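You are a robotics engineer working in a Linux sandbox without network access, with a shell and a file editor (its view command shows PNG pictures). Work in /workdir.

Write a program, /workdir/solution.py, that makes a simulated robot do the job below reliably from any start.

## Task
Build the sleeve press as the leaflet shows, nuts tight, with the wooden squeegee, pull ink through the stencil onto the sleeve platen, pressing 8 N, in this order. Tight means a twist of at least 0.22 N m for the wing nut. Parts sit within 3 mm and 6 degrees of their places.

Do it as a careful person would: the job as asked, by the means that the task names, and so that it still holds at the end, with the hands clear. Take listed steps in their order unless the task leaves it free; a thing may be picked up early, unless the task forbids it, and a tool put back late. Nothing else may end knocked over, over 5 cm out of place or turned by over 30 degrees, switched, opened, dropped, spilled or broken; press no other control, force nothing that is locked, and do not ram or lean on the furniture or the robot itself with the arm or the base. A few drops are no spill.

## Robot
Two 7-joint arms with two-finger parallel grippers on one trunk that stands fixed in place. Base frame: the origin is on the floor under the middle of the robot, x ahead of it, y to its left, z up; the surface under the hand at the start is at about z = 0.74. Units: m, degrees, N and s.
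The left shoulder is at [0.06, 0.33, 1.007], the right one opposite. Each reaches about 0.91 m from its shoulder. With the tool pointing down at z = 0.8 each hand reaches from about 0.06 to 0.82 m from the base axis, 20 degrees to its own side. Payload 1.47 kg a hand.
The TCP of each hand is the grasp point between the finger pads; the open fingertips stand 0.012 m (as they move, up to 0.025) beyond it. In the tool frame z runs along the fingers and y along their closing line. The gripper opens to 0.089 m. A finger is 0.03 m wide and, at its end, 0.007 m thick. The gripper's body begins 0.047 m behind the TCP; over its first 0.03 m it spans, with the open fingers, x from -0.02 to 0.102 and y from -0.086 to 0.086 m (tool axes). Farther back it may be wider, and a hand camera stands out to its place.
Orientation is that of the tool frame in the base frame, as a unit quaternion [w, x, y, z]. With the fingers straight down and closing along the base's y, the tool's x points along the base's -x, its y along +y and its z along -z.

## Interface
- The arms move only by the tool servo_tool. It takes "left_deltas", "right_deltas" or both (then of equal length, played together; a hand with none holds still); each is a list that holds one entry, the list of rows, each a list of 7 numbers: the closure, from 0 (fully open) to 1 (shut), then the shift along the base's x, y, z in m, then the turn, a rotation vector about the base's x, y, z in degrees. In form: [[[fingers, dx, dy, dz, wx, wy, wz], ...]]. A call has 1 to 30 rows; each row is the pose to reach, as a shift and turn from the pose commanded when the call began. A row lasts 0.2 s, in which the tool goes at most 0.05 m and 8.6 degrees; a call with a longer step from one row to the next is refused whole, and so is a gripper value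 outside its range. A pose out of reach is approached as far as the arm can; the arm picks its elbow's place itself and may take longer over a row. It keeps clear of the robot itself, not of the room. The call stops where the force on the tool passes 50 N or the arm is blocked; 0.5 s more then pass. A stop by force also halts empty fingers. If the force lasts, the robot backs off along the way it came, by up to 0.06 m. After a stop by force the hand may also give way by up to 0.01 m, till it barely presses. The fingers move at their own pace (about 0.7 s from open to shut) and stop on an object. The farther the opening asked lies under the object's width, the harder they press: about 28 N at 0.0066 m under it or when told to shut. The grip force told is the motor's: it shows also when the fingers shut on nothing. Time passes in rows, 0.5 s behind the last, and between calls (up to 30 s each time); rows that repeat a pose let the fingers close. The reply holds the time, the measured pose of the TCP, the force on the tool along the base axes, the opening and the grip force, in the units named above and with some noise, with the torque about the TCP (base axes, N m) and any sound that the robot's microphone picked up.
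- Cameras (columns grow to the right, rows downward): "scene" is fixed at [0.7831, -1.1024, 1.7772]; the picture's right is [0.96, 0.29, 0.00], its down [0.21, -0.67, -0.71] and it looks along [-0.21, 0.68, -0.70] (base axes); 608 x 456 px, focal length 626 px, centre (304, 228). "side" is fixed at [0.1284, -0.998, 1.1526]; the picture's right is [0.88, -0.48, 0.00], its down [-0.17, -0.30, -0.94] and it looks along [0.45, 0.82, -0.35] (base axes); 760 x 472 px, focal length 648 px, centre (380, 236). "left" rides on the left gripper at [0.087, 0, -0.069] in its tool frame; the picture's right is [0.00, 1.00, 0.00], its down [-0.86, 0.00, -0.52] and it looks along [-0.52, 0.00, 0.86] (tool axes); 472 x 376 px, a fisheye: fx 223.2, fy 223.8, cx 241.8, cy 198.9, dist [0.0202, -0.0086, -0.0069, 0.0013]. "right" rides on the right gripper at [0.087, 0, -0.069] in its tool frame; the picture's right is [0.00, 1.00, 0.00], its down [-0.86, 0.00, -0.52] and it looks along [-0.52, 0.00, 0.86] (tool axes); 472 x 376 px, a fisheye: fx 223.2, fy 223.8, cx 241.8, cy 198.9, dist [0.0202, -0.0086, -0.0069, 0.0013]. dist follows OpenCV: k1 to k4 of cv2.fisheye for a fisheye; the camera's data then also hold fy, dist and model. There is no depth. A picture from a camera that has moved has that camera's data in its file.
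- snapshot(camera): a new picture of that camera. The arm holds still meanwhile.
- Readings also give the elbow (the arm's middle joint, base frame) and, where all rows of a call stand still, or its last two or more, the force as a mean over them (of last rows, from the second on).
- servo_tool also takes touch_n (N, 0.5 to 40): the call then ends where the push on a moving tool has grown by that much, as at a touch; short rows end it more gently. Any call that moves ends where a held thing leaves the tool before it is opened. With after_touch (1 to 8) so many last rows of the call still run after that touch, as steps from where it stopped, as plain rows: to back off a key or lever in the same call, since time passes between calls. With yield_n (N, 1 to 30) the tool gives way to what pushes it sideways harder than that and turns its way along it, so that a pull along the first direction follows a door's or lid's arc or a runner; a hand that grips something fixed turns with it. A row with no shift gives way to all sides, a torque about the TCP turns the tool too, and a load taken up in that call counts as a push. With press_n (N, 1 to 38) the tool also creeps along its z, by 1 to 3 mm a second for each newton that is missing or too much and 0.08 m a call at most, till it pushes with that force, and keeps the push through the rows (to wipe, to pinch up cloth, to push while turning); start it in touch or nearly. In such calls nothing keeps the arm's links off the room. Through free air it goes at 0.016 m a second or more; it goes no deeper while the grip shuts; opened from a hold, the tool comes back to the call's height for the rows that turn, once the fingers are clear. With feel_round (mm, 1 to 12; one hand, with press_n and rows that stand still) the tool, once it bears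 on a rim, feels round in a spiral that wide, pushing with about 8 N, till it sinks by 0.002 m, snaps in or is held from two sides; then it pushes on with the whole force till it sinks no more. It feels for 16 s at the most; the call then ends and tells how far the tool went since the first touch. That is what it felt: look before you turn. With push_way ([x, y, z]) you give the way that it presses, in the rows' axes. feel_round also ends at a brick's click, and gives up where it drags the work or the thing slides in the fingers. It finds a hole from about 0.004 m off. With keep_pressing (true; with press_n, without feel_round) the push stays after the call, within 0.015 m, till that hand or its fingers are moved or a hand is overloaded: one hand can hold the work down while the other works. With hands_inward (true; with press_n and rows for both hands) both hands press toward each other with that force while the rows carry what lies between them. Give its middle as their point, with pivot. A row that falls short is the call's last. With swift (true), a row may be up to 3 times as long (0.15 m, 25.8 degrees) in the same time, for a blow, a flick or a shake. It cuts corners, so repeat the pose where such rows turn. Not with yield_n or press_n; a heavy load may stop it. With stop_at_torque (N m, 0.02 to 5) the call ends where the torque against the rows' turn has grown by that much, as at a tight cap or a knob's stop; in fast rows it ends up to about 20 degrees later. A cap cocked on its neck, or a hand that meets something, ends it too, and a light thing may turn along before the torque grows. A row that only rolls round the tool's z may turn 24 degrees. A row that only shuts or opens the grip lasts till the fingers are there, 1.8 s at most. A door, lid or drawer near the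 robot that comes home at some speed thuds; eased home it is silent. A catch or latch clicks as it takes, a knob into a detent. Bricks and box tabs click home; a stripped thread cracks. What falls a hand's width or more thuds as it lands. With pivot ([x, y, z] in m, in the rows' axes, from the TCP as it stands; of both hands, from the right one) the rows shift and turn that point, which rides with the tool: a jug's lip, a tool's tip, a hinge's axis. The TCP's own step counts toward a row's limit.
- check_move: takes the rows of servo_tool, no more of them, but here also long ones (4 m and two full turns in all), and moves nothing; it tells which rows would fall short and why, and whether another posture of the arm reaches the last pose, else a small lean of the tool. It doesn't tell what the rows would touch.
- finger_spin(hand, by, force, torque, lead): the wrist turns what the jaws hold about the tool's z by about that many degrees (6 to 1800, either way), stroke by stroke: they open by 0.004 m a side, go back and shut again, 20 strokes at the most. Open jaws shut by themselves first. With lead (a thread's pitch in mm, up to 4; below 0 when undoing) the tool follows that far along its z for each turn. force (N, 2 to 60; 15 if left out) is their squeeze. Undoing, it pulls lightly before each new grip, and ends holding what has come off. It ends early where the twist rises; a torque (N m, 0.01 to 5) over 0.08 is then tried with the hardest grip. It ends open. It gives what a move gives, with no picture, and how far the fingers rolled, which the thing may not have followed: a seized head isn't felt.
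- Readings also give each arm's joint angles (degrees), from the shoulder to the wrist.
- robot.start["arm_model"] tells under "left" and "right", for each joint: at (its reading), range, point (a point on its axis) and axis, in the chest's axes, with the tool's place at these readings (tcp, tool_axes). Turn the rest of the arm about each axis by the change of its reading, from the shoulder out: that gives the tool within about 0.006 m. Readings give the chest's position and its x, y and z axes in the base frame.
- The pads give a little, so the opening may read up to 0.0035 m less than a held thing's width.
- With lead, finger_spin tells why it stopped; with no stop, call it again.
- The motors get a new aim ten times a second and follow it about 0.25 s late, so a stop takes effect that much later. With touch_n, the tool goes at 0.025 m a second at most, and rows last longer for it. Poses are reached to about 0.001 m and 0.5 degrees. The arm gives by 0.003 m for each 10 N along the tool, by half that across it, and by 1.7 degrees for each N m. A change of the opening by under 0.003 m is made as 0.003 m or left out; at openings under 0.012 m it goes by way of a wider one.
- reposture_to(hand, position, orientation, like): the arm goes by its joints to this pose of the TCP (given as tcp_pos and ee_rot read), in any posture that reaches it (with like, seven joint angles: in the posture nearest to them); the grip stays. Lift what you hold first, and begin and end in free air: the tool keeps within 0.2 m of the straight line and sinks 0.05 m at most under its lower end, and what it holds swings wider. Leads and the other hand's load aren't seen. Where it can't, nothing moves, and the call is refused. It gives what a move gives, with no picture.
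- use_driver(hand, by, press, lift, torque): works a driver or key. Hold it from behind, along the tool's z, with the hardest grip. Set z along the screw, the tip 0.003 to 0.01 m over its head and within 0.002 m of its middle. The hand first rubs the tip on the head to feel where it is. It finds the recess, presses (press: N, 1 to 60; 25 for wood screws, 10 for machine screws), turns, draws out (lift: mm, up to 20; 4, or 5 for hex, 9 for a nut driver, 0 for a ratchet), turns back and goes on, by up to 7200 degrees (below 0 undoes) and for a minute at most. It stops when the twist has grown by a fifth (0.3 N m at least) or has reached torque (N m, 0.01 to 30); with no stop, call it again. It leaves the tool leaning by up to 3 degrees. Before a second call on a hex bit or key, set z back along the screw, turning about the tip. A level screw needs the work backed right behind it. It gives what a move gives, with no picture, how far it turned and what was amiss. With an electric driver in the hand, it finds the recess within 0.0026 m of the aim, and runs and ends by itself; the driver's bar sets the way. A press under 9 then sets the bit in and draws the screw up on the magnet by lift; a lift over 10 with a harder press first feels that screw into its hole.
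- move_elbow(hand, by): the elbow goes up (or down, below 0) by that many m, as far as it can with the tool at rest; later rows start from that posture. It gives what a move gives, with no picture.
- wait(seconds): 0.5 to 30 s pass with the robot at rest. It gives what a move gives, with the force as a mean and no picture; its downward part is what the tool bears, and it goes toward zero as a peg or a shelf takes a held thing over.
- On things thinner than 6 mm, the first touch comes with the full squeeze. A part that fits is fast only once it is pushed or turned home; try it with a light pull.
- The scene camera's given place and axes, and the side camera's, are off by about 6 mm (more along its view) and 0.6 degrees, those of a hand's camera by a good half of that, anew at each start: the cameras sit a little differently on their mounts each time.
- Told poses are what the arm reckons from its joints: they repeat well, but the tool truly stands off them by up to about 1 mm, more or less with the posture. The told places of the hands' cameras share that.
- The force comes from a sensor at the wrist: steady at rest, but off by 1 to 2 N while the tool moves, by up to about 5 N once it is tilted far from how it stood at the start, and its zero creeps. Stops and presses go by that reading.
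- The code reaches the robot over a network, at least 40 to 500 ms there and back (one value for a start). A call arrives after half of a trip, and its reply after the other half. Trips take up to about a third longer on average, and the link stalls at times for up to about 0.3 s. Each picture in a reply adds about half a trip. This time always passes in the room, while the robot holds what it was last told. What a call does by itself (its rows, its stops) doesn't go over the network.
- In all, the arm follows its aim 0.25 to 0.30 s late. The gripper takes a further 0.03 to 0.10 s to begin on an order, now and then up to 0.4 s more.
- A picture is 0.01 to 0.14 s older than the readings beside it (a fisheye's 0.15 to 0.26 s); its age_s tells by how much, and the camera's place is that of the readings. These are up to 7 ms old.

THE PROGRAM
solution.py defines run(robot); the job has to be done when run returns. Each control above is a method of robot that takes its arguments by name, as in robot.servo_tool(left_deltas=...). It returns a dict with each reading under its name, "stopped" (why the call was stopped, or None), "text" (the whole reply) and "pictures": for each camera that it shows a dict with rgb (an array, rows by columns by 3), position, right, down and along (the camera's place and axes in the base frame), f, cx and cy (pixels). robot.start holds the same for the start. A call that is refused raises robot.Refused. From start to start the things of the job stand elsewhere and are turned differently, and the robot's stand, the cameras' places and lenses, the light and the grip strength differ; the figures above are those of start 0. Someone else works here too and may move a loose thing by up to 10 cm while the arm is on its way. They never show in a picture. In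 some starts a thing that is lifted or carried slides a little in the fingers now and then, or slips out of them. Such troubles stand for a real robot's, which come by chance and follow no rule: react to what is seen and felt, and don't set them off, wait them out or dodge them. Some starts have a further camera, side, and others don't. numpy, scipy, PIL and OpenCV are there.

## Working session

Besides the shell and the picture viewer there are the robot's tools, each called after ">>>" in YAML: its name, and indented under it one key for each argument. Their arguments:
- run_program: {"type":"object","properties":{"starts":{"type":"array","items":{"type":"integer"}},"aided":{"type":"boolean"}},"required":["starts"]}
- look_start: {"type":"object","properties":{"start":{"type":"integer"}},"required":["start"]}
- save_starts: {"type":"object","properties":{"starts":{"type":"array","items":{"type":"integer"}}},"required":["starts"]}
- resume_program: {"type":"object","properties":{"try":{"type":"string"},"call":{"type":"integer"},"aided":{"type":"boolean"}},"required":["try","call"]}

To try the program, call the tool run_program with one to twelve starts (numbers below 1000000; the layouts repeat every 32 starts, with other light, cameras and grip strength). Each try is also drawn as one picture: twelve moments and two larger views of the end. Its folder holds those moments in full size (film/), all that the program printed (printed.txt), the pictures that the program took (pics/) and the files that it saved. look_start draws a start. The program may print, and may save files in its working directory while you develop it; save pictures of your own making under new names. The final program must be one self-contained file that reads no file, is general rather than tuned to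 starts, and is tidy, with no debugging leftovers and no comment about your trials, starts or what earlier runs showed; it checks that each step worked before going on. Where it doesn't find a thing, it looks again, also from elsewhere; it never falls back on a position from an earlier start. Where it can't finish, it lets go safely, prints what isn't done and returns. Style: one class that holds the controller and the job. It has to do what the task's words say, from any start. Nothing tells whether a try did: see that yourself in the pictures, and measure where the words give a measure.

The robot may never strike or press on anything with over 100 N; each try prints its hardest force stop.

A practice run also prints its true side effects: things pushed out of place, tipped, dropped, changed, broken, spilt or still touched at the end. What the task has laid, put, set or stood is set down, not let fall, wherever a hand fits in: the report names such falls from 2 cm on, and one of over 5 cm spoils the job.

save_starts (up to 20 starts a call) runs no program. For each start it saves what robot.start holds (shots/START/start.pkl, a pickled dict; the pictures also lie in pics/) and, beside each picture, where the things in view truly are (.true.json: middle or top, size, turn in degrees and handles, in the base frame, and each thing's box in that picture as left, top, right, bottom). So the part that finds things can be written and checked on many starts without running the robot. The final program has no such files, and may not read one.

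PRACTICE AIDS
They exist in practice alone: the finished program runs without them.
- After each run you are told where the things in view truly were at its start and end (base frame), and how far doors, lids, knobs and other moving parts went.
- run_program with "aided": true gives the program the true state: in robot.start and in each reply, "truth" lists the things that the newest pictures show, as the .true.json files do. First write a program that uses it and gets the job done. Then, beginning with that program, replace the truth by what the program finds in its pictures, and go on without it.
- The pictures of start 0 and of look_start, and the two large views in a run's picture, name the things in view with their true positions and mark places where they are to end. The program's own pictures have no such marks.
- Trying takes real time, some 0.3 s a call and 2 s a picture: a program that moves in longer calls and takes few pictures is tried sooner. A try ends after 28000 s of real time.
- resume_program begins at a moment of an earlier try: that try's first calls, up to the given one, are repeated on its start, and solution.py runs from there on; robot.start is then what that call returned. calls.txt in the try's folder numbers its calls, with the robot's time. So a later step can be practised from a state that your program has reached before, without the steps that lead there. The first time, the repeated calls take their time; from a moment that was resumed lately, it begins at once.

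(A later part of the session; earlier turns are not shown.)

```bash
cd /workdir; sed -n 420,764p dev/p5_job.py
```

```text
            if self.reaches(stroke.start):
                self.opening[self.hand] = 0
                self.go_over(stroke.start)
                if self.descend(stroke.start) < 1:
                    self.step(stroke.way, shift=4, touch_n=8)
                return

    def take_up(self, part, grasp, origin):
        """Notes the hand's load and the tool pose that puts it back."""
        self.load = SimpleNamespace(part=part, grasp=grasp, origin=origin,
                                    points=apply(inv(grasp.in_part), SHAPES[part.name].points))

    def pick(self, part, grasp):
        shape = SHAPES[part.name]
        part.sure = False
        self.opening[self.hand] = OPEN
        views, others = self.sight(grasp.tool), [(BASE, self.base), *self.things(part)]
        pose, support = refine(shape, part.pose, views, (2, 2, 1.5, 0.1, 0.1, 4), others=others)
        change = apply(pose, shape.centre) - apply(part.pose, shape.centre)
        if support < 0.3 or norm(change) > 3.5:
            raise RuntimeError('it is not where it was')
        part.pose = shifted(pose, -UP * change[2])
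        target = part.pose @ grasp.in_part
        self.opening[self.hand] = opening_for(grasp.width)
        self.go_over(target)
        part.fumbled += 1
        left = self.descend(shifted(target, UP * -3), 9) - 3 if grasp.grounded else self.descend(target)
        if left > 1.5:
            raise RuntimeError('something is in the way of the fingers')
        if grasp.grounded:
            self.step(UP * (0.1 + max(0, fingertip(grasp.width) - fingertip(self.opening[self.hand]))))
        self.grip(grasp.width - 10)
        if not self.holds(grasp.width):
            self.grip(opening_for(grasp.width))
            raise RuntimeError('the grip missed')
        part.fumbled, part.home = 0, part.pose if part.home is None else part.home
        aside = unit(target[:3, 0] * [1, 1, 0])
        grasp.in_part = inv(part.pose) @ shifted(target, aside * (aside @ (self.tool() - target)[:3, 3]))
        self.take_up(part, grasp, self.tool())
        if part.stage == PLACED and part.name in FASTENINGS and self.step(UP * 6, shift=1, touch_n=4):
            part.stage = FAST
            raise RuntimeError('it is fast already')
        part.stage = LOOSE
        self.rise()
        if not self.holds(grasp.width):
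            raise RuntimeError('it slipped out of the fingers')

    def release(self):
        part, grasp = self.load.part, self.load.grasp
        part.pose, self.load = self.tool() @ inv(grasp.in_part), None
        self.grip(opening_for(grasp.width))

    def set_down(self, place):
        self.go_over(place)
        if self.descend(shifted(place, UP * -5), 10) > 11:
            raise RuntimeError('something is in the way')
        self.release()
        self.rise()

    def fetch(self, name, goals):
        """Picks up a part and carries it to above one of the goals, which are poses in the press frame.

        A part that lies on its side or can't be taken straight there is first set down elsewhere. Returns the
        tool pose that puts the part at its goal.
        """
        hides_base = name == 'screen'
        for _ in range(5):
            part = self.find(name)
            plan = self.plan(part, [self.base @ goal for goal in goals])
            if plan.goal is None:
                self.pick(part, plan.grasp)
                self.set_down(plan.place)
                continue
            goal = inv(self.base) @ plan.goal
            if hides_base:
                self.sight_base(self.sight(plan.place))
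            self.pick(part, plan.grasp)
            if not hides_base:
                self.sight_base(self.sight(plan.place))
            return self.base @ goal @ plan.grasp.in_part
        raise RuntimeError('it does not come to stand where it can be taken')

    def put_back(self):
        if self.load and self.load.part.stage == LOOSE and self.holds(self.load.grasp.width):
            self.travel(self.load.origin)
            self.descend(shifted(self.load.origin, UP * -3), 9)

    def let_go(self):
        if self.load:
            self.release()
        elif self.reading('grip_force') > 5 and self.reading('width') > 0.0012:
            self.grip(min(self.reading('width') * 1000 + 10, OPEN))

    def attempt(self, name, action, *arguments):
        """Tells whether an action goes through without a setback."""
        try:
            action(*arguments)
            return True
        except (RuntimeError, self.robot.Refused) as setback:
            print(f'{name}: {setback}')
            return False

    def persist(self, name, action, *arguments):
        """Tells whether a step gets done. After a setback the hand gets clear and the step starts afresh."""
        for self.setbacks in range(ATTEMPTS):
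            if self.setbacks % 4 == 3 and self.parts:
                self.attempt('looking round', self.survey)
            if self.attempt(name, action, *arguments):
                return True
            for move in (self.put_back, self.let_go, self.rise, self.untangle):
                self.attempt('getting clear', move)
        return False

    # ------------------------------------------------------------ the steps

    def sink(self, level, free):
        """Goes slowly on down to a height while it makes headway, giving way to what pushes the hand sideways."""
        for _ in range(6):
            start = self.tool()[2, 3]
            push = (self.reading('contact_force') - free) * [1, 1, 0]
            if norm(push) > 1.5:
                self.step(push / STIFFNESS)
            if not self.step(UP * (level - self.tool()[2, 3]), shift=1.2, touch_n=4) or start - self.tool()[2, 3] < 0.4:
                break
        return self.tool()[2, 3]

    def feel_round(self, middle, radius, depth):
        """Bears lightly on what holds the part up while the hand spirals outward, until it drops where it fits.

        Tells whether it found the part held from the side.
        """
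        level = self.tool()[2, 3]
        sway = min(3, 50 * radius / SHAPES[self.load.part.name].radius)
        centre, phase = (middle @ inv(self.load.grasp.in_part))[:3, 3], self.random.uniform(0, 360)
        shares = np.sqrt(np.linspace(0, 1, max(24, int(5 * radius ** 2))))
        spiral = [shifted(turned_about(middle, centre, UP * sway * share * np.sin(0.9 * k)),
                          rot(UP * (phase + 360 * share * max(2, radius / 0.7))) @ [radius * share, 0, 0])
                  for k, share in enumerate(shares)]
        self.step(UP * -depth)
        while spiral and self.tool()[2, 3] > level - 0.9:
            piece, spiral = [shifted(pose, UP * (self.tool() - pose)[2, 3]) for pose in spiral[:12]], spiral[12:]
            if self.follow(piece, shift=1.6, touch_n=8):
                return True
        return False

    def insert(self, place, entry, rest):
        """Lowers the held part over its posts to its seat, feeling for the way wherever it catches.

        A part that stops a little short but is held from the side is seated, too: it has slid in the fingers.
        """
        clear = entry + 5 + 0.05 * SHAPES[self.load.part.name].radius
        self.go_over(place)
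        if self.descend(shifted(place, UP * (clear + 1)), 0) > 2:
            raise RuntimeError('something is in the way')
        self.follow([shifted(place, UP * clear)])
        free, caught, tries = self.reading('contact_force'), self.hover(place), []
        while (gap := self.sink(place[2, 3] - 2.5, free) - place[2, 3]) > rest and self.load.part.stage < FAST:
            if self.tool()[2, 3] < caught[2, 3] - 2.5:
                caught, tries = self.tool(), []
            if sum(tries) > 1 and gap < rest + 3.5:
                break
            if len(tries) == 4:
                raise RuntimeError('it does not go down')
            more = 0.4 * len(tries)
            tries.append(self.feel_round(caught, (1.3 + more) * (1.6 if gap > entry - 2.5 else 1), 1.8 + more))
        if not self.holds(self.load.grasp.width):
            raise RuntimeError('it slipped out of the fingers')

    def come_over(self, part):
        """Brings the better placed hand over a part to fasten it, leaning no more than its reach calls for.

        Returns the tool pose with the fingers down on the part.
        """
        def pose(turn, lean):
            axes = rot(self.base[:3, 1] * -lean) @ tool_turn(bearing(part.pose[:3, 0]) + turn)
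            return frame(part.pose[:3, 3] + UP * (height + 4) - axes[:, 2] * (fingertip(opening) - 4), axes)

        def effort(way):
            hand, turn, lean = way
            return strain(self.shoulder[hand], pose(turn, lean), self.base) + lean / 1.5 + 3 * (hand != self.hand)

        opening, height, turns = FASTENINGS[part.name]
        self.rise()
        hand, *way = min(product(SIDE, turns, range(0, 16, 2)), key=effort)
        if hand != self.hand:
            self.use(hand)
            self.opening[hand] = OPEN
            self.sight_base(self.sight(pose(*way)))
        self.opening[hand] = opening
        self.go_over(pose(*way))
        return pose(*way)

    def click(self, part):
        """Presses a part home from above until it clicks."""
        target = self.come_over(part)
        free = self.reading('contact_force')
        self.descend(shifted(target, UP * -2), 14)
        for _ in range(30):
            push = self.reading('contact_force') - free
            if part.stage == FAST or push[2] > 41 or self.tool()[2, 3] < target[2, 3] - 8:
                break
            self.step([*push[:2] / STIFFNESS, -1.5 if push[2] < 35 else -0.8])
        if part.stage < FAST:
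            raise RuntimeError('it does not click home')

    def tighten(self, free):
        """Turns a seated nut on in small steps. Tells whether the twist gets high enough."""
        for _ in range(20):
            torque = self.reading('moment')[2] - free
            if torque > TIGHT_TORQUE:
                print(f'wing nut tightened with {torque:.2f} N m')
                return True
            if self.roll() < -150:
                break
            self.spin(self.tool(), -np.clip((TIGHT_TORQUE - torque) * 28, 1.8, 8), 5)
        return False

    def screw_down(self, part):
        """Runs a wing nut down its stud, half a turn at a time between the open fingers, and tightens it."""
        def centred():
            tool = self.tool()
            return frame([*home[:2, 3], tool[2, 3]], swing(tool[:3, 2], home[:3, 2]) @ tool[:3, :3])

        home, gaps = self.come_over(part), []
        seat, last = self.base[2, 3] + NUT_SEAT, twist_of(home[:3, :3]) - self.roll() - 95
        self.descend(home)
        while len(gaps) < 6 or gaps[-6] - 1 > gaps[-1] > -4:
            part.stage = FAST if len(gaps) > 3 else part.stage
            self.grip(9)
            self.descend(shifted(centred(), UP * -5), 5)
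            gaps.append(apply(self.tool(), UP * fingertip(9))[2] - 10 - seat)
            free = self.reading('moment')[2]
            ahead = wrap(last - twist_of(self.tool()[:3, :3]) + 90) - 90
            self.step(UP * 1.5)
            stopped = ahead < 0 and self.spin(centred(), ahead, 20 if gaps[-1] > 2.5 else 11, stop_at_torque=0.15)
            tight = stopped and gaps[-1] < 3 and self.tighten(free)
            part.pose = frame([*part.pose[:2, 3], seat + max(gaps[-1], 0)], UP * (twist_of(self.tool()[:3, :3]) + 11))
            self.grip(47)
            if tight:
                return
            self.spin(centred(), 191 if self.roll() < -45 else 11, 23)
        part.stage = PLACED
        raise RuntimeError('the nut does not run down')

    def confirm(self, part):
        """Looks whether a part sits where it was put; once more, and from elsewhere, if it doesn't seem to."""
        shape = SHAPES[part.name]
        self.rise()
        self.opening[self.hand] = OPEN
        views = self.sight(self.tool())
        self.sight_base(views)
        goal = part.pose
        pose, support = refine(shape, goal, views, (2, 2, 3, 3, 3, 3), others=[(BASE, self.base), *self.things(part)])
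        if support < 0.33 or not coincide(shape, pose, goal):
            self.inspect(part)
            if not coincide(shape, part.pose, goal):
                raise RuntimeError('it does not sit in its place')
            part.pose = goal

    def seats(self, name):
        """The poses in the press frame at which a part of this name is still wanted."""
        places, turns = LEAFLET.get(name, [(), ()])[:2]
        taken = [apply(inv(self.base), part.pose[:3, 3]) for part in self.parts
                 if part.name == name and part.stage == FITTED]
        return [frame(place, UP * turn) for place in places for turn in turns
                if all(norm(spot - place) > 30 for spot in taken)]

    def place(self, name, goals, entry, rest):
        """Puts a part down at one of the goals, unless it has slipped into place by itself, and returns it."""
        part = self.find(name)
        goal = next((goal for goal in self.base @ np.array(goals) if coincide(SHAPES[name], part.pose, goal)
                     and angle_between(part.pose[:3, 0], goal[:3, 0]) < 16), None)
        if goal is None or part.stage > LOOSE:
            place = self.fetch(name, goals)
            part, goal = self.load.part, place @ inv(self.load.grasp.in_part)
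            self.insert(place, entry, rest)
            self.release()
        part.stage, part.sure = max(part.stage, PLACED), False
        part.pose = shifted(goal, (part.pose - goal)[:3, 3] * [1, 1, 0] * (name in FASTENINGS))
        return part

    def fit(self, name):
        """Fits one more part of this name."""
        part = (next((part for part in self.parts if part.name == name and part.stage == FAST), None)
                or self.place(name, self.seats(name), *LEAFLET[name][2:]))
        if name == 'nut':
            self.screw_down(part)
        elif name not in FASTENINGS:
            self.confirm(part)
        elif part.stage < FAST:
            self.click(part)
        part.stage = FITTED
        self.rise()

    def look_at_stencil(self):
        self.rise()
        self.follow([self.tool()] * 3)
        return stencil_patch(self.look(), next(part.pose for part in self.parts if part.name == 'screen'))

    def pull(self):
        """Pulls the squeegee over the whole stencil and looks whether the ink has gone through."""
        place = self.fetch('squeegee', [frame((STROKE_START, 0, STENCIL_LEVEL), UP * turn) for turn in (90, 270)])
        self.go_over(place)
        self.blank = self.look_at_stencil() if self.blank is None else self.blank
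        self.follow([self.tool()] * 6)
        free = self.reading('contact_force')[2]
        self.descend(shifted(place, UP * -5), 26)
        press = dict(press_n=PRINT_FORCE + SQUEEGEE_WEIGHT + free, push_way=[0, 0, -1], keep_pressing=True)
        self.follow([self.tool()] * 15, **press)
        slid, grasp = (self.tool() - place)[2, 3], self.load.grasp
        if not -6 < slid < 22:
            raise RuntimeError('the blade does not meet the stencil')
        grasp.in_part = shifted(grasp.in_part, UP * slid)
        self.take_up(self.load.part, grasp, shifted(self.load.origin, UP * slid))
        self.step(self.base[:3, 0] * (STROKE_END - STROKE_START), shift=4.7, **press)
        force = self.reading('contact_force')[2] - free
        share = inked_share(self.blank, self.look_at_stencil())
        print(f'stroke pulled with {force:.1f} N; {share:.0%} of the print shows')
        if share < 0.8:
            raise RuntimeError('the print is not whole')

    def put_away(self):
        """Stands the squeegee back where it was first taken from."""
        if self.load:
            self.insert(self.load.origin, RACK_DEPTH, 4)
            self.release()
            self.rise()
        part = self.find('squeegee')
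        offset = inv(part.home) @ part.pose
        if norm(offset[:3, 3]) > 15 or tilt_of(offset) > 10 or abs(wrap(bearing(offset[:3, 0]), 180)) > 15:
            goals = [inv(self.base) @ part.home @ frame(turn=UP * turn) for turn in (0, 180)]
            self.confirm(self.place('squeegee', goals, RACK_DEPTH, 4))

    def work(self):
        steps = [('finding the press', self.get_bearings)]
        steps += [(f'fitting a {name}', self.fit, name) for name in LEAFLET for _ in range(STOCK[name])]
        steps += [('printing', self.pull), ('putting the squeegee back', self.put_away)]
        while steps and self.persist(*steps[0]):
            steps.pop(0)
        self.attempt('getting clear', self.park)
        print(f'Not done: {", ".join(step[0] for step in steps)}.' if steps else 'Done.')


def run(robot):
    PressBuilder(robot).work()
```

```bash
cd /workdir; cat dev/p2_model.py dev/p1_geo.py
```

```text
# ---------------------------------------------------------------- models

def make_shape(pieces, rims=(), pitch=1.5):
    """A rigid thing made of coloured convex solids, with points along its edges for matching against pictures.

    A rim is the mouth of a hole: (x, y, z, radius, 1 if it faces up or -1 if it faces down).
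    """
    colours, solids = zip(*pieces)
    faces, edges = [], []
    for solid in solids:
        hull = ConvexHull(solid)
        faces.append(np.unique(hull.equations.round(5), axis=0))
        for i, (corners, neighbours) in enumerate(zip(hull.simplices, hull.neighbors)):
            for k, j in enumerate(neighbours):
                first, second = hull.equations[i, :3], hull.equations[j, :3]
                if j > i and first @ second < 0.9999:
                    a, b = solid[np.delete(corners, k)]
                    count = max(1, round(norm(b - a) / pitch))
                    edges += [[a + (b - a) * (n + 0.5) / count, unit(b - a), first, second] for n in range(count)]
    creases = len(edges)
    for x, y, z, radius, facing in rims:
        for a in np.linspace(0, 2 * np.pi, 20, endpoint=False):
            edges.append([[x + radius * np.cos(a), y + radius * np.sin(a), z], [-np.sin(a), np.cos(a), 0],
                          facing * UP, facing * UP])
    edge, tangent, first, second = np.array(edges).transpose(1, 0, 2)
    sharp = np.sum(first * second, axis=1) < 0.8
    sharp[creases:] = True
    points = np.vstack(solids)
    centre = (points.min(0) + points.max(0)) / 2
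    return SimpleNamespace(colours=colours, solids=solids, points=points, centre=centre, faces=faces, edge=edge,
                           radius=norm(points - centre, axis=1).max(), tangent=tangent, first=first, second=second,
                           sharp=sharp)


def hides(shape, points, eye):
    """Which of the points the shape hides from the eye; all in its own frame."""
    hidden = np.zeros(len(points), bool)
    for faces in shape.faces:
        height = points @ faces[:, :3].T + faces[:, 3]
        rate = (eye - points) @ faces[:, :3].T
        crossing = -height / np.where(abs(rate) < 1e-9, 1e-9, rate)
        hidden |= np.where(rate < 0, crossing, 0).max(1).clip(0) < np.where(rate >= 0, crossing, 1).min(1)
    return hidden


def visible_edges(shape, eye):
    """The shape's edge points that are seen from the eye, and which of them lie on an outline."""
    first = np.sum(shape.first * (eye - shape.edge), axis=1)
    second = np.sum(shape.second * (eye - shape.edge), axis=1)
    outline = first * second < 0
    index = np.flatnonzero(outline | (shape.sharp & (first > 0) & (second > 0)))
    index = index[~hides(shape, shape.edge[index] + 0.25 * unit(shape.first[index] + shape.second[index]), eye)]
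    return index, outline[index]


def holes(xs, radius, bottom=None, top=None):
    return [(x, 0, z, radius, facing) for x in xs for z, facing in ((bottom, -1), (top, 1)) if z is not None]


TABLE_LEVEL, BOARD_LEVEL, TABLE_EDGE = -30, -18, -204
STAND_DEPTH, STAND_WIDTH, STAND_HEIGHT = 194, 420, 265
POSTS = [(60, -365), (60, -421)]
STUDS = [(105, -105), (105, 105)]
PEGS = [(-110, -55), (-110, 55)]
WING = [(8, 3.5), (16, 6.5), (19, 13.5), (18, 20), (12.5, 20), (7.5, 9.5)]
HANDLE = [(-28, 25), (28, 25), (28, 71), (24, 75), (-24, 75), (-28, 71)]
CHEEK = [(9, 0), (29, 0), (29, 19), (19, 23), (9, 19)]
MESH = box((-100, 100), (-75, 75), [0.5])

BASE = make_shape([('walnut', box((-130, 130), (-140, 140), (-18, 0)))]
                  + [('metal', lathe([(4, 0), (4, 42), (3, 44)], x, y, 16)) for x, y in STUDS]
                  + [('metal', lathe([(4, 0), (4, 19), (2, 26)], x, 0, 16)) for x in (-45, 35)]
                  + [('metal', lathe([(3.75, 0), (3.75, 6), (1.5, 12)], x, y, 16)) for x, y in PEGS], pitch=4)
BOARD = make_shape([('board', box((-165, 165), (-450, 450), (TABLE_LEVEL, BOARD_LEVEL)))]
                   + [('pine', box((40 + s * 6, 40 + s * 20), (175, 245), (BOARD_LEVEL, 1))) for s in (1, -1)]
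                   + [('pine', box((x - 9, x + 9), (275, 435), (BOARD_LEVEL, -10))) for x in (-55, 125)]
                   + [('pine', lathe([(r, BOARD_LEVEL), (r, top)], x, y, 12))
                      for x, y in POSTS for r, top in ((7, -9), (3.5, 1))], pitch=20)
SHAPES = {
    'spacer': make_shape([('black', lathe([(10, 0), (10, 18)]))], holes([0], 4.5, 0, 18)),
    'rail': make_shape([('redwood', box((-125, 125), (-19, 19), (0, 12)))]
                       + [('metal', lathe([(2.5, 12), (2.5, 19), (1.5, 21)], x, 0, 8)) for x in (-20, 20)],
                       holes([-105, 105], 5, 0, 12), pitch=3),
    'washer': make_shape([('metal', lathe([(12, 0), (12, 3)]))], holes([0], 4.5, 0, 3)),
    'nut': make_shape([('metal', lathe([(8, 0), (8, 10)], sides=24))] + [('metal', slab(WING, 3, s)) for s in (1, -1)],
                      holes([0], 4, 0, 10), pitch=1.2),
    'fork': make_shape([('yellow', box((-29, 29), (-8, 8), (0, 4)))]
                       + [('yellow', slab(CHEEK, 16, s)) for s in (1, -1)], holes([-20, 20], 3.5, 0)),
    'riser': make_shape([('pine', box((-58, 58), (-18, 18), (0, 17)))], holes([-40, 40], 5, 0, 17), pitch=2.5),
    'platen': make_shape([('black', box((-75, 75), (-28, 28), (9, 12))), ('pine', box((-75, 75), (-28, 28), (0, 9)))],
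                         holes([-40, 40], 5, 0), pitch=3),
    'pad': make_shape([('blue', lathe([(15, 0), (15, 30)])),
                       ('metal', lathe([(3, 30), (3, 38), (1.2, 43)], sides=12))], holes([0], 4, 0)),
    'screen': make_shape([('metal', box((-100, 100), (s * 57, s * 75), (0, 18))) for s in (1, -1)]
                         + [('metal', box((s * 82, s * 100), (-75, 75), (0, 18))) for s in (1, -1)]
                         + [('metal', box((100, 118), (-7, 7), (9, 17)))], pitch=4),
    'squeegee': make_shape([('redwood', slab(HANDLE, 22)),
                            ('yellow', box((-30, 30), (-4, 4), (0, 25)))], pitch=2),
}

# The ways in which each part can rest: (tilt about its x, roll about its z, the turn after which it looks the same).
RESTS = {
    'spacer': [(0, 0, 0), (90, 0, 180)],
    'rail': [(0, 0, 180)],
    'washer': [(0, 0, 0)],
    'nut': [(0, 0, 180), (90, 0, 360), (92, 18, 360), (92, -18, 360), (119, 0, 360), (180, 0, 180)],
    'fork': [(0, 0, 180), (90, 0, 360), (90, 90, 360), (180, 0, 180)],
    'riser': [(0, 0, 180), (90, 0, 180)],
    'platen': [(0, 0, 180)],
    'pad': [(0, 0, 0), (90, 0, 360)],
    'screen': [(0, 0, 360)],
    'squeegee': [(0, 0, 180), (90, 0, 360), (90, 90, 360), (180, 0, 180)],
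}

# Each material's log brightness and two log tints relative to the board's, then their spreads.
COLOURS = {
    'board': ((-0.03, 0, 0), (0.16, 0.018, 0.011)),
    'table': ((-0.17, -0.27, -0.11), (0.3, 0.028, 0.022)),
    'walnut': ((-0.55, 0.02, 0.09), (0.17, 0.045, 0.016)),
    'redwood': ((-0.46, 0.16, 0.125), (0.19, 0.06, 0.025)),
    'pine': ((-0.2, 0.19, 0), (0.22, 0.04, 0.02)),
    'black': ((-0.95, -0.24, 0.03), (0.22, 0.06, 0.02)),
    'metal': ((0, -0.2, 0.02), (0.28, 0.06, 0.017)),
    'blue': ((-0.35, -0.84, -0.11), (0.3, 0.13, 0.06)),
    'yellow': ((-0.25, 0.7, -0.36), (0.32, 0.2, 0.13)),
}
LOOKALIKES = [{'metal', 'black'}, {'black', 'blue'}, {'redwood', 'pine'}, {'pine', 'yellow'}]
TINTS = np.array([[1 / 3, 1 / 3, 1 / 3], [0.55, 0.28, -0.83], [0.83, -1.38, 0.55]], np.float32)


OPEN, WRIST_HEIGHT, WRIST_OFFSET = 88.8, 247, 76
CAMERA = np.array([87., 0, -69])


def gripper_boxes(narrowest, widest):
    """Boxes in the tool frame round the fingers as they move between two openings, then round the rest of the hand."""
    tip, half = fingertip(narrowest), widest / 2
    fingers, rest = [], []
    for s in (1, -1):
        fingers += [((-15.5, 15.5), (s * narrowest / 2, s * (half + 7)), (tip - 40, tip)),
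                    ((-7.5, 7.5), (s * (half + 7), s * (half + 15)), (tip - 40, tip - 12))]
        rest += [((-15, 15), (s * half, s * (half + 24)), (tip - 60, tip - 36)),
                 ((-13, 13), (s * half, s * (half + 44)), (-95, tip - 58))]
    rest += [((-26, 26), (-53, 53), (-95, -47)), ((-39, 39), (-53, 53), (-200, -95)),
             ((-58, -34), (-19, 19), (-122, -86)), ((70, 114), (-20, 20), (-108, -62))]
    return fingers, rest


@lru_cache(maxsize=64)
def gripper_points(narrowest, widest):
    """Points on the fingers, then on the rest of the hand and wherever the wrist may be, in the tool frame."""
    fingers, rest = gripper_boxes(narrowest, widest)
    wrist = [rot([0, 0, a]) @ ([WRIST_OFFSET, 0, -WRIST_HEIGHT] + rot([0, b, 0]) @ [45, 0, 0])
             for a in range(-125, 126, 10) for b in range(0, 360, 30)]
    return np.vstack([lattice(b, 4) for b in fingers]), np.vstack([lattice(b, 12) for b in rest] + [wrist])


# ---------------------------------------------------------------- the lie of the ground

MAP_CORNER, MAP_CELL, MAP_SIZE = np.array([-300., -640]), 2, (640, 380)


def ground_level(points):
    """The height of the table, board or base under points of the press frame."""
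    x, y = abs(points[..., 0]), abs(points[..., 1])
    return np.where((x < 130) & (y < 140), 0, np.where((x < 165) & (y < 450), BOARD_LEVEL, TABLE_LEVEL))


def stand_level(stand, points, margin):
    """The height of the leaflet's stand, whose face leans back, within a margin of points of the press frame."""
    x, y, _ = np.moveaxis(apply(inv(stand), points), -1, 0)
    rise = np.clip(2 * (x + STAND_DEPTH / 2 + 8 + margin), 0, STAND_HEIGHT + margin)
    return TABLE_LEVEL + rise * (abs(y) < STAND_WIDTH / 2 + margin)


def disc(radius):
    return cv2.getStructuringElement(cv2.MORPH_ELLIPSE, (2 * round(radius / MAP_CELL) + 1,) * 2)


def height_maps(base, stand, things):
    """How high things stand over the press frame: exactly, with a narrow margin round them and with a wide one."""
    heights = np.full(MAP_SIZE, TABLE_LEVEL, np.float32)
    solids = [apply(inv(base) @ pose, solid) for shape, pose in [(BOARD, base), (BASE, base), *things]
              for solid in shape.solids + (MESH,) * (shape is SHAPES['screen'])]
    for solid in sorted(solids, key=lambda solid: solid[:, 2].max()):
        paint(heights, (solid[:, :2] - MAP_CORNER) / MAP_CELL, round(solid[:, 2].max(), 1))
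    y, x = np.indices(MAP_SIZE) * MAP_CELL + MAP_CORNER[::-1, None, None]
    with_stand = np.maximum(heights, np.float32(stand_level(stand, np.dstack([x, y, 0 * x]), 6)))
    return SimpleNamespace(base=base, back=inv(base), things=things, tops=heights, exact=with_stand,
                           narrow=cv2.dilate(with_stand, disc(2)), wide=cv2.dilate(with_stand, disc(8)))


def height_under(heights, points):
    cells = ((points[..., :2] - MAP_CORNER) / MAP_CELL).round().astype(int).clip(0, np.array(MAP_SIZE[::-1]) - 1)
    return heights[cells[..., 1], cells[..., 0]]
"""Builds the sleeve press from its loose parts and pulls one print with the squeegee.

Lengths are in mm, angles in degrees, forces in N. A pose is a 4 x 4 matrix. A part's own frame has its origin in
the middle of its underside, z up and x along its length. The press frame has its origin in the middle of the base's
top and x toward the studs.
"""
import re
from functools import lru_cache
from itertools import islice, product
from types import SimpleNamespace

import cv2
import numpy as np
from scipy.spatial import ConvexHull
from scipy.spatial.transform import Rotation

UP = np.array([0., 0., 1.])
DOWN = np.diag([-1., 1., -1.])
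inv = np.linalg.inv
norm = np.linalg.norm


# ---------------------------------------------------------------- geometry

def rot(vector):
    return Rotation.from_rotvec(vector, degrees=True).as_matrix()


def rotvec(matrix):
    return Rotation.from_matrix(matrix).as_rotvec(degrees=True)


def unit(v):
    return v / np.maximum(norm(v, axis=-1, keepdims=True), 1e-12)


def wrap(angle, period=360):
    return (angle + period / 2) % period - period / 2


def angle_between(a, b):
    return np.degrees(np.arccos(np.clip(np.sum(unit(a) * unit(b), axis=-1), -1, 1)))


def bearing(v):
    return np.degrees(np.arctan2(v[..., 1], v[..., 0]))


def frame(place=(0, 0, 0), turn=(0, 0, 0)):
    """A pose from a position and a rotation (vector or matrix)."""
    pose = np.eye(4)
    pose[:3, :3] = turn if np.ndim(turn) == 2 else rot(turn)
    pose[:3, 3] = place
    return pose


def apply(pose, points):
    return np.asarray(points) @ pose[:3, :3].T + pose[:3, 3]


def shifted(pose, by):
    return frame(pose[:3, 3] + by, pose[:3, :3])


def turned_about(pose, point, turn):
    return frame(point, turn) @ frame(-np.asarray(point)) @ pose


def swing(start, end):
    """The shortest rotation that takes one direction to another."""
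    axis = np.cross(start, end)
    return rot((unit(axis) if norm(axis) > 1e-9 else np.array([1., 0, 0])) * angle_between(start, end))


def tool_turn(azimuth, lean=0.):
    """Tool orientation with the camera's side toward azimuth; a positive lean raises the camera."""
    return rot([0, 0, azimuth + 180]) @ rot([0, lean, 0]) @ DOWN


def twist_of(turn):
    """The azimuth that the camera's side has once the tool is swung to point straight down."""
    return bearing(swing(turn[:, 2], -UP) @ turn[:, 0])


def box(xs, ys, zs):
    return np.array([[x, y, z] for x in xs for y in ys for z in zs], float)


def lattice(ranges, pitch):
    """Points all over the surface of a box."""
    axes = [np.linspace(a, b, int(abs(b - a) // pitch) + 2) for a, b in ranges]
    grid = np.stack(np.meshgrid(*axes, indexing='ij'), axis=-1)
    surface = np.ones(grid.shape[:3], bool)
    surface[1:-1, 1:-1, 1:-1] = False
    return grid[surface]


def lathe(profile, x=0., y=0., sides=32):
    """A convex solid of revolution from (radius, height) pairs."""
    angles = np.arange(sides) * 2 * np.pi / sides
    return np.array([[x + r * np.cos(a), y + r * np.sin(a), z] for r, z in profile for a in angles])


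def slab(outline, thickness, side=1):
    """A convex plate in the x-z plane from (x, z) pairs, mirrored in x if side is -1."""
    return np.array([[side * x, y, z] for x, z in outline for y in (-thickness / 2, thickness / 2)], float)


def fingertip(opening):
    """How far the fingertips stand beyond the TCP."""
    return np.sqrt(51.1 ** 2 - (opening / 2 - 10) ** 2) - 25.6
```

```bash
cd /workdir; cat dev/p4_plan.py
```

```text
# ---------------------------------------------------------------- planning

SAFE_LEVEL, FULL_STRETCH = 72, 644
ROUND = range(0, 180, 15)

# How to hold an upright part: (turns of the closing line about the part's z, width, middle of the grip, how far the
# fingertips go below that middle).
UPRIGHT_HOLDS = {
    'spacer': [(ROUND, 20, (0, 0, 9), 6)],
    'rail': [([0], 38, (x, 0, 7), 5) for x in range(-80, 81, 20)],
    'washer': [(ROUND, 24, (0, 0, 2.2), 3.7)],
    'nut': [([0], 3, (0, 0, 16), 4.5)],
    'fork': [([0], 16, (0, 0, 11), 8), ([90], 58, (0, 0, 11), 8)],
    'riser': [([0], 36, (x, 0, 9), 7) for x in range(-30, 31, 15)],
    'platen': [([0], 56, (x, 0, 7), 5) for x in range(-45, 46, 15)],
    'pad': [(ROUND, 30, (0, 0, 19), 11)],
    'screen': [([0], 18, (0, y, 10), 7) for y in (-66, 66)],
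    'squeegee': [([0], 22, (0, 0, 50), 18)],
}
# How to hold a lying part: (the part's axis along which the fingers close, or None for across a round part, width,
# the middle of the grip on the part's z, how far the fingertips go below that middle, how far above it they may end).
LYING_HOLDS = {
    'spacer': [(None, 20, 9, 8, -1.2), (2, 18, 9, 8, 5)],
    'nut': [(0, 38, 13.5, 14, -0.6), (2, 10, 5, 0, 4.5)],
    'fork': [(0, 58, 11, 6, 3), (1, 16, 11, 8, 0), (2, 23, 11.5, 6, 3)],
    'pad': [(None, 30, 17, 11, -1.2), (2, 43, 21.5, 10, -4)],
    'squeegee': [(0, 60, 55, 9, 3), (1, 22, 50, 15, 0)],
}


def tilt_of(pose):
    return angle_between(pose[:3, 2], UP)


def coincide(shape, pose, other):
    """Whether a part that is seen at one pose may well be at the other."""
    offsets = apply(pose, shape.points) - apply(other, shape.points)
    return norm(offsets.mean(0)[:2]) < 3.5 and abs(offsets[:, 2]).max() < 6


def sunk(heights, pose, points):
    """How far the points, at a pose in the press frame, would have to rise to clear a height map."""
    points = apply(pose, points)
    return np.max(height_under(heights, points) - points[:, 2])


def hand_sunk(ground, tool, width):
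    """How far a hand that grips a width would have to rise: for its fingers, for its body, and to have ample room."""
    fingers, rest = gripper_points(width, opening_for(width))
    tool = ground.back @ tool
    return sunk(ground.narrow, tool, fingers), sunk(ground.wide, tool, rest) + 3, sunk(ground.wide, tool, fingers)


def opening_for(width):
    return max(width + 9, 14)


def holds(name, pose, base):
    """The ways to hold a part. Each has a frame in the middle of the grip, with y along the closing line."""
    if tilt_of(pose) < 35:
        for turns, width, middle, depth in UPRIGHT_HOLDS[name]:
            for turn in turns:
                yield SimpleNamespace(frame=pose @ frame(middle, turn * UP), width=width, depth=depth, slack=-1.2,
                                      contacts=[apply(pose, middle)], cost=(middle[0] / 27) ** 2)
        return
    for axis, width, middle, depth, slack in LYING_HOLDS.get(name, []):
        line = unit(np.cross(UP, pose[:3, 2])) if axis is None else pose[:3, axis]
        point = apply(pose, UP * middle)
        by_wing_tips = name == 'nut' and axis == 0
        y = unit(line * [1, 1, not by_wing_tips])
        x = unit(np.cross(y, UP))
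        if abs(line[2]) < 0.55:
            yield SimpleNamespace(frame=frame(point, np.transpose([x, y, np.cross(x, y)])), width=width, depth=depth,
                                  slack=slack, contacts=point + np.outer([1, -1], line) * width / 2,
                                  cost=4 * abs(y[2]) + 14 * (by_wing_tips and at_edge(name, inv(base) @ pose)))


def jutting(name, pose, tool, width):
    """How far the fingers would have to rise to clear what juts out of a part beyond the width that they grip."""
    x, y, z = apply(inv(tool) @ pose, SHAPES[name].edge).T
    return np.max(fingertip(width) - z[(abs(x) < 17) & (abs(y) > width / 2 + 2)], initial=-np.inf)


def grasps(name, pose, ground):
    """Tool poses that hold a part well and touch nothing else."""
    upright = tilt_of(pose) < 35
    leans = (0, 7, 14, 21, 28, -7, -14, -21) if upright else (0, -7, -14, -20, -26, 10, 20)
    shifts = (0, -8, 8) if upright else range(-12, 13, 2)
    for hold, azimuth, lean, shift in product(holds(name, pose, ground.base), (0, 180), leans, shifts):
        turn = tool_turn(azimuth, lean)
        past = max((hold.depth - 15.5 * abs(turn[2, 0]) + shift * turn[2, 0]) / -turn[2, 2], 3)
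        tool = hold.frame @ frame(turn @ [shift, 0, past - fingertip(hold.width)], turn)
        fingers, body, ample = hand_sunk(ground, tool, hold.width)
        rise = max(0, fingers + 0.6, body, 0 if upright else jutting(name, pose, tool, hold.width) + 0.8)
        tool = shifted(tool, UP * rise)
        x, _, z = apply(inv(tool), hold.contacts).T
        aside, below = 15.5 - abs(x).max(), fingertip(hold.width) - z.max()
        if aside > 2.5 and below > -hold.slack:
            cost = hold.cost + 0.8 * max(0, 4 - min(aside, below)) + 1.5 * (ample > max(rise, fingers + 0.5))
            yield SimpleNamespace(tool=tool, width=hold.width, lean=lean, in_part=inv(pose) @ tool,
                                  grounded=fingers - rise > -1.2,
                                  cost=cost + (0.08 * abs(lean) + 0.1 * abs(shift) + 0.3 * rise) * upright)


def nudges(name, pose, ground):
    """Strokes of the shut fingers that push a part out of a tight place."""
    points = apply(pose, SHAPES[name].edge)
    centre, fingers = points.mean(0), gripper_points(0, 0)[0]
    for azimuth, flip in product(range(0, 360, 15), (0, 180)):
        way, side, _ = tool_turn(azimuth).T
        along, across = (points - centre) @ way, (points - centre) @ side
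        start = frame(centre + way * (along[abs(across) < 16].min() - 19), tool_turn(azimuth + flip))
        rise = 1 + max(sunk(ground.narrow, ground.back @ shifted(start, way * k), fingers) for k in (0, 13, 26))
        start = shifted(start, UP * rise)
        caught = points[abs(across) < 6, 2].max() - start[2, 3] + fingertip(0)
        after = apply(ground.back, points + 22 * way)
        if (caught > 2.5 and after[:, 0].min() > TABLE_EDGE and sunk(ground.exact, np.eye(4), after) < 1.5
                and max(hand_sunk(ground, shifted(start, way * k), 0)[1] for k in (0, 13, 26)) < 0):
            crowd = np.mean(height_under(ground.wide, after) > after[:, 2].min() + 3)
            freed = any(grasps(name, shifted(pose, 22 * way), ground))
            yield SimpleNamespace(start=start, way=way * 26, cost=crowd + 1 / caught - freed)


def wrist_distance(shoulder, tool):
    x, y, z = (shoulder - tool[:3, 3]) @ tool[:3, :3]
    return np.hypot(np.hypot(x, y) - WRIST_OFFSET, z + WRIST_HEIGHT)


def unstretched(shoulder, tool):
    """The tool pose, drawn in if it would stretch the arm so far that the elbow may lock."""
    excess = max(0, wrist_distance(shoulder, tool) - FULL_STRETCH)
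    return shifted(tool, unit((shoulder - tool[:3, 3]) * [1, 1, 0]) * excess)


def winding(shoulder, tool):
    """Roughly how far the wrist is rolled from the middle of its range."""
    return wrap(twist_of(tool[:3, :3]) - bearing(tool[:3, 3] - shoulder))


def parked(shoulder):
    """The tool pose at which an arm keeps out of the other's way."""
    side = np.sign(shoulder[1])
    return frame(shoulder + [270, side * 140, 75], tool_turn(side * 45))


def strain(shoulder, tool, base):
    """A cost for how near a tool pose, and the way down to it, come to the arm's limits and to the other arm."""
    above = shifted(tool, UP * max(0, base[2, 3] + SAFE_LEVEL + 28 - tool[2, 3]))
    low, high = wrist_distance(shoulder, tool), wrist_distance(shoulder, above)
    other_arm = np.linspace(shoulder, parked(shoulder)[:3, 3], 4) * [1, -1, 1]
    room = norm((other_arm[:, None] - apply(tool, [0 * UP, -WRIST_HEIGHT * UP]))[..., :2], axis=2).min()
    if max(low, high) > FULL_STRETCH - 2 or low < 95 or room < 270:
        return np.inf
    return (max(0, high - 620) / 8 + max(0, 160 - low) / 15 + max(0, abs(winding(shoulder, tool)) - 100) / 30
            + max(0, 340 - room) / 35)


def within_reach(shoulder, place, farthest=680):
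    """The nearest place at the same height that the hand reaches pointing straight down."""
    out = (place - shoulder) * [1, 1, 0]
    return place + unit(out) * (np.clip(norm(out), 235, farthest) - norm(out))


def route(shoulder, start, roll, end):
    """Poses from start to end that keep away from the shoulder and turn the way that the wrist's range allows."""
    places = start[:3, 3], end[:3, 3]
    first = roll + wrap(winding(shoulder, start) - roll)
    turn = winding(shoulder, end) - first
    whole = abs(turn + wrap(bearing(places[1] - shoulder) - bearing(places[0] - shoulder)))
    count = int(max(norm(places[1] - places[0]) / 42, (whole + angle_between(start[:3, 2], end[:3, 2])) / 7.8)) + 1
    nearest = min(260, *(norm((place - shoulder)[:2]) for place in places))
    poses = []
    for share in np.arange(1, count + 1) / count:
        place = places[0] + share * (places[1] - places[0])
        out = (place - shoulder) * [1, 1, 0]
        axis = start[:3, 2] + share * (end[:3, 2] - start[:3, 2])
        poses.append(frame(place + unit(out) * max(0, nearest - norm(out)),
                           swing(-UP, axis) @ tool_turn(bearing(out) + first + share * turn)))
    return poses


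def spaced(poses, shift, turn):
    """The poses after the first, with more filled in so that no step is longer than the given shift and turn."""
    filled = []
    for a, b in zip(poses, poses[1:]):
        move, spin = b[:3, 3] - a[:3, 3], rotvec(b[:3, :3] @ a[:3, :3].T)
        count = int(max(norm(move) / shift, norm(spin) / turn)) + 1
        filled += [frame(a[:3, 3] + move * k / count, rot(spin * k / count) @ a[:3, :3]) for k in range(1, count + 1)]
    return filled


def fittings(shoulder, name, options, goals, ground):
    """Plans that take a part straight to one of the goal poses."""
    for grasp in options:
        places = [(strain(shoulder, goal @ grasp.in_part, ground.base), k) for k, goal in enumerate(goals)]
        for cost, k in sorted(places)[:2]:
            place = goals[k] @ grasp.in_part
            if cost < np.inf and max(hand_sunk(ground, place, grasp.width)[:2]) < (5 if name == 'washer' else 0):
                yield SimpleNamespace(grasp=grasp, goal=goals[k], place=place, cost=grasp.cost + cost)


def free_spots(name, ground):
    """Places on the base or the board with level, free ground round them."""
    radius = SHAPES[name].radius
    around = disc(radius + 17 if radius < 50 else 22)
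    level = cv2.dilate(ground.exact, around) - cv2.erode(ground.exact, around) < 0.5
    spots = box(range(-140, 141, 20), range(-420, 421, 20), [0])
    spots[:, 2] = ground_level(spots)
    return apply(ground.base, spots[height_under(level, spots)
                                    & (abs(height_under(ground.exact, spots) - spots[:, 2]) < 0.5)])


def set_down_turns(name, grasp):
    """The leans with which a held part can be set down, each with a cost that favours leaving it upright."""
    for lean in (grasp.lean, 46, 52, 58, 64, 69):
        turn = tool_turn(0, lean)
        pose = frame(turn=turn) @ inv(grasp.in_part)
        tilt = min(tilt_of(pose), 180 - tilt_of(pose)) if name == 'spacer' else tilt_of(pose)
        lowest_finger = turn[2, 2] * fingertip(grasp.width) - 15.5 * abs(turn[2, 0])
        drop = np.min(apply(pose, SHAPES[name].points)[:, 2]) - lowest_finger
        if tilt < (3 if name == 'squeegee' else 27):
            cost = 0.002 * tilt ** 2
        else:
            cost = 9 + 0.03 * tilt + 6 * (tilt > 145) + min(2, *(0.01 * (tilt - rest[0]) ** 2 for rest in RESTS[name]))
        if drop < 14 or lean == grasp.lean:
            yield lean, cost + 0.03 * abs(lean) + 0.15 * max(0, drop)


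def set_downs(shoulder, name, grasp, lean, spots, ground):
    """Tool poses that put a held part down on one of the spots."""
    shape = SHAPES[name]
    held = apply(inv(grasp.in_part), shape.edge)
    middle = apply(inv(grasp.in_part), shape.centre)
    for spot in spots:
        inward = np.array([90, 65, 115, -90, -65, -115] if lean > 40 else [0, 45, -45, 90, -90])
        azimuths = bearing(spot - shoulder) - np.sign(shoulder[1]) * inward
        if shape.radius > 50:
            azimuths = bearing(ground.base[:3, 0]) + np.array([90, -90, 0])
        for azimuth in azimuths:
            turn = tool_turn(azimuth, lean)
            lowest = min(np.min(held @ turn[2]), np.min(gripper_points(grasp.width, grasp.width)[0] @ turn[2]))
            tool = frame(spot - [*(turn @ middle)[:2], lowest], turn)
            if strain(shoulder, tool, ground.base) < 2.5:
                _, body, ample = hand_sunk(ground, tool, grasp.width)
                if max(body, ample, sunk(ground.wide, ground.back @ tool, held)) < 1.5:
                    yield tool
                    break


def stagings(shoulder, name, options, spots, ground):
    """Plans that set a part down on one of the spots, upright if they can; the best first."""
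    ways = sorted(((grasp.cost + cost, k, lean) for k, grasp in enumerate(options)
                   for lean, cost in set_down_turns(name, grasp)))
    tried = {}
    for cost, k, lean in ways:
        kind = lean, options[k].lean, options[k].width
        tried[kind] = tried.get(kind, 0) + 1
        if tried[kind] <= 2:
            for place in islice(set_downs(shoulder, name, options[k], lean, spots, ground), 0, 7, 6):
                yield SimpleNamespace(grasp=options[k], goal=None, place=place, cost=cost)
```

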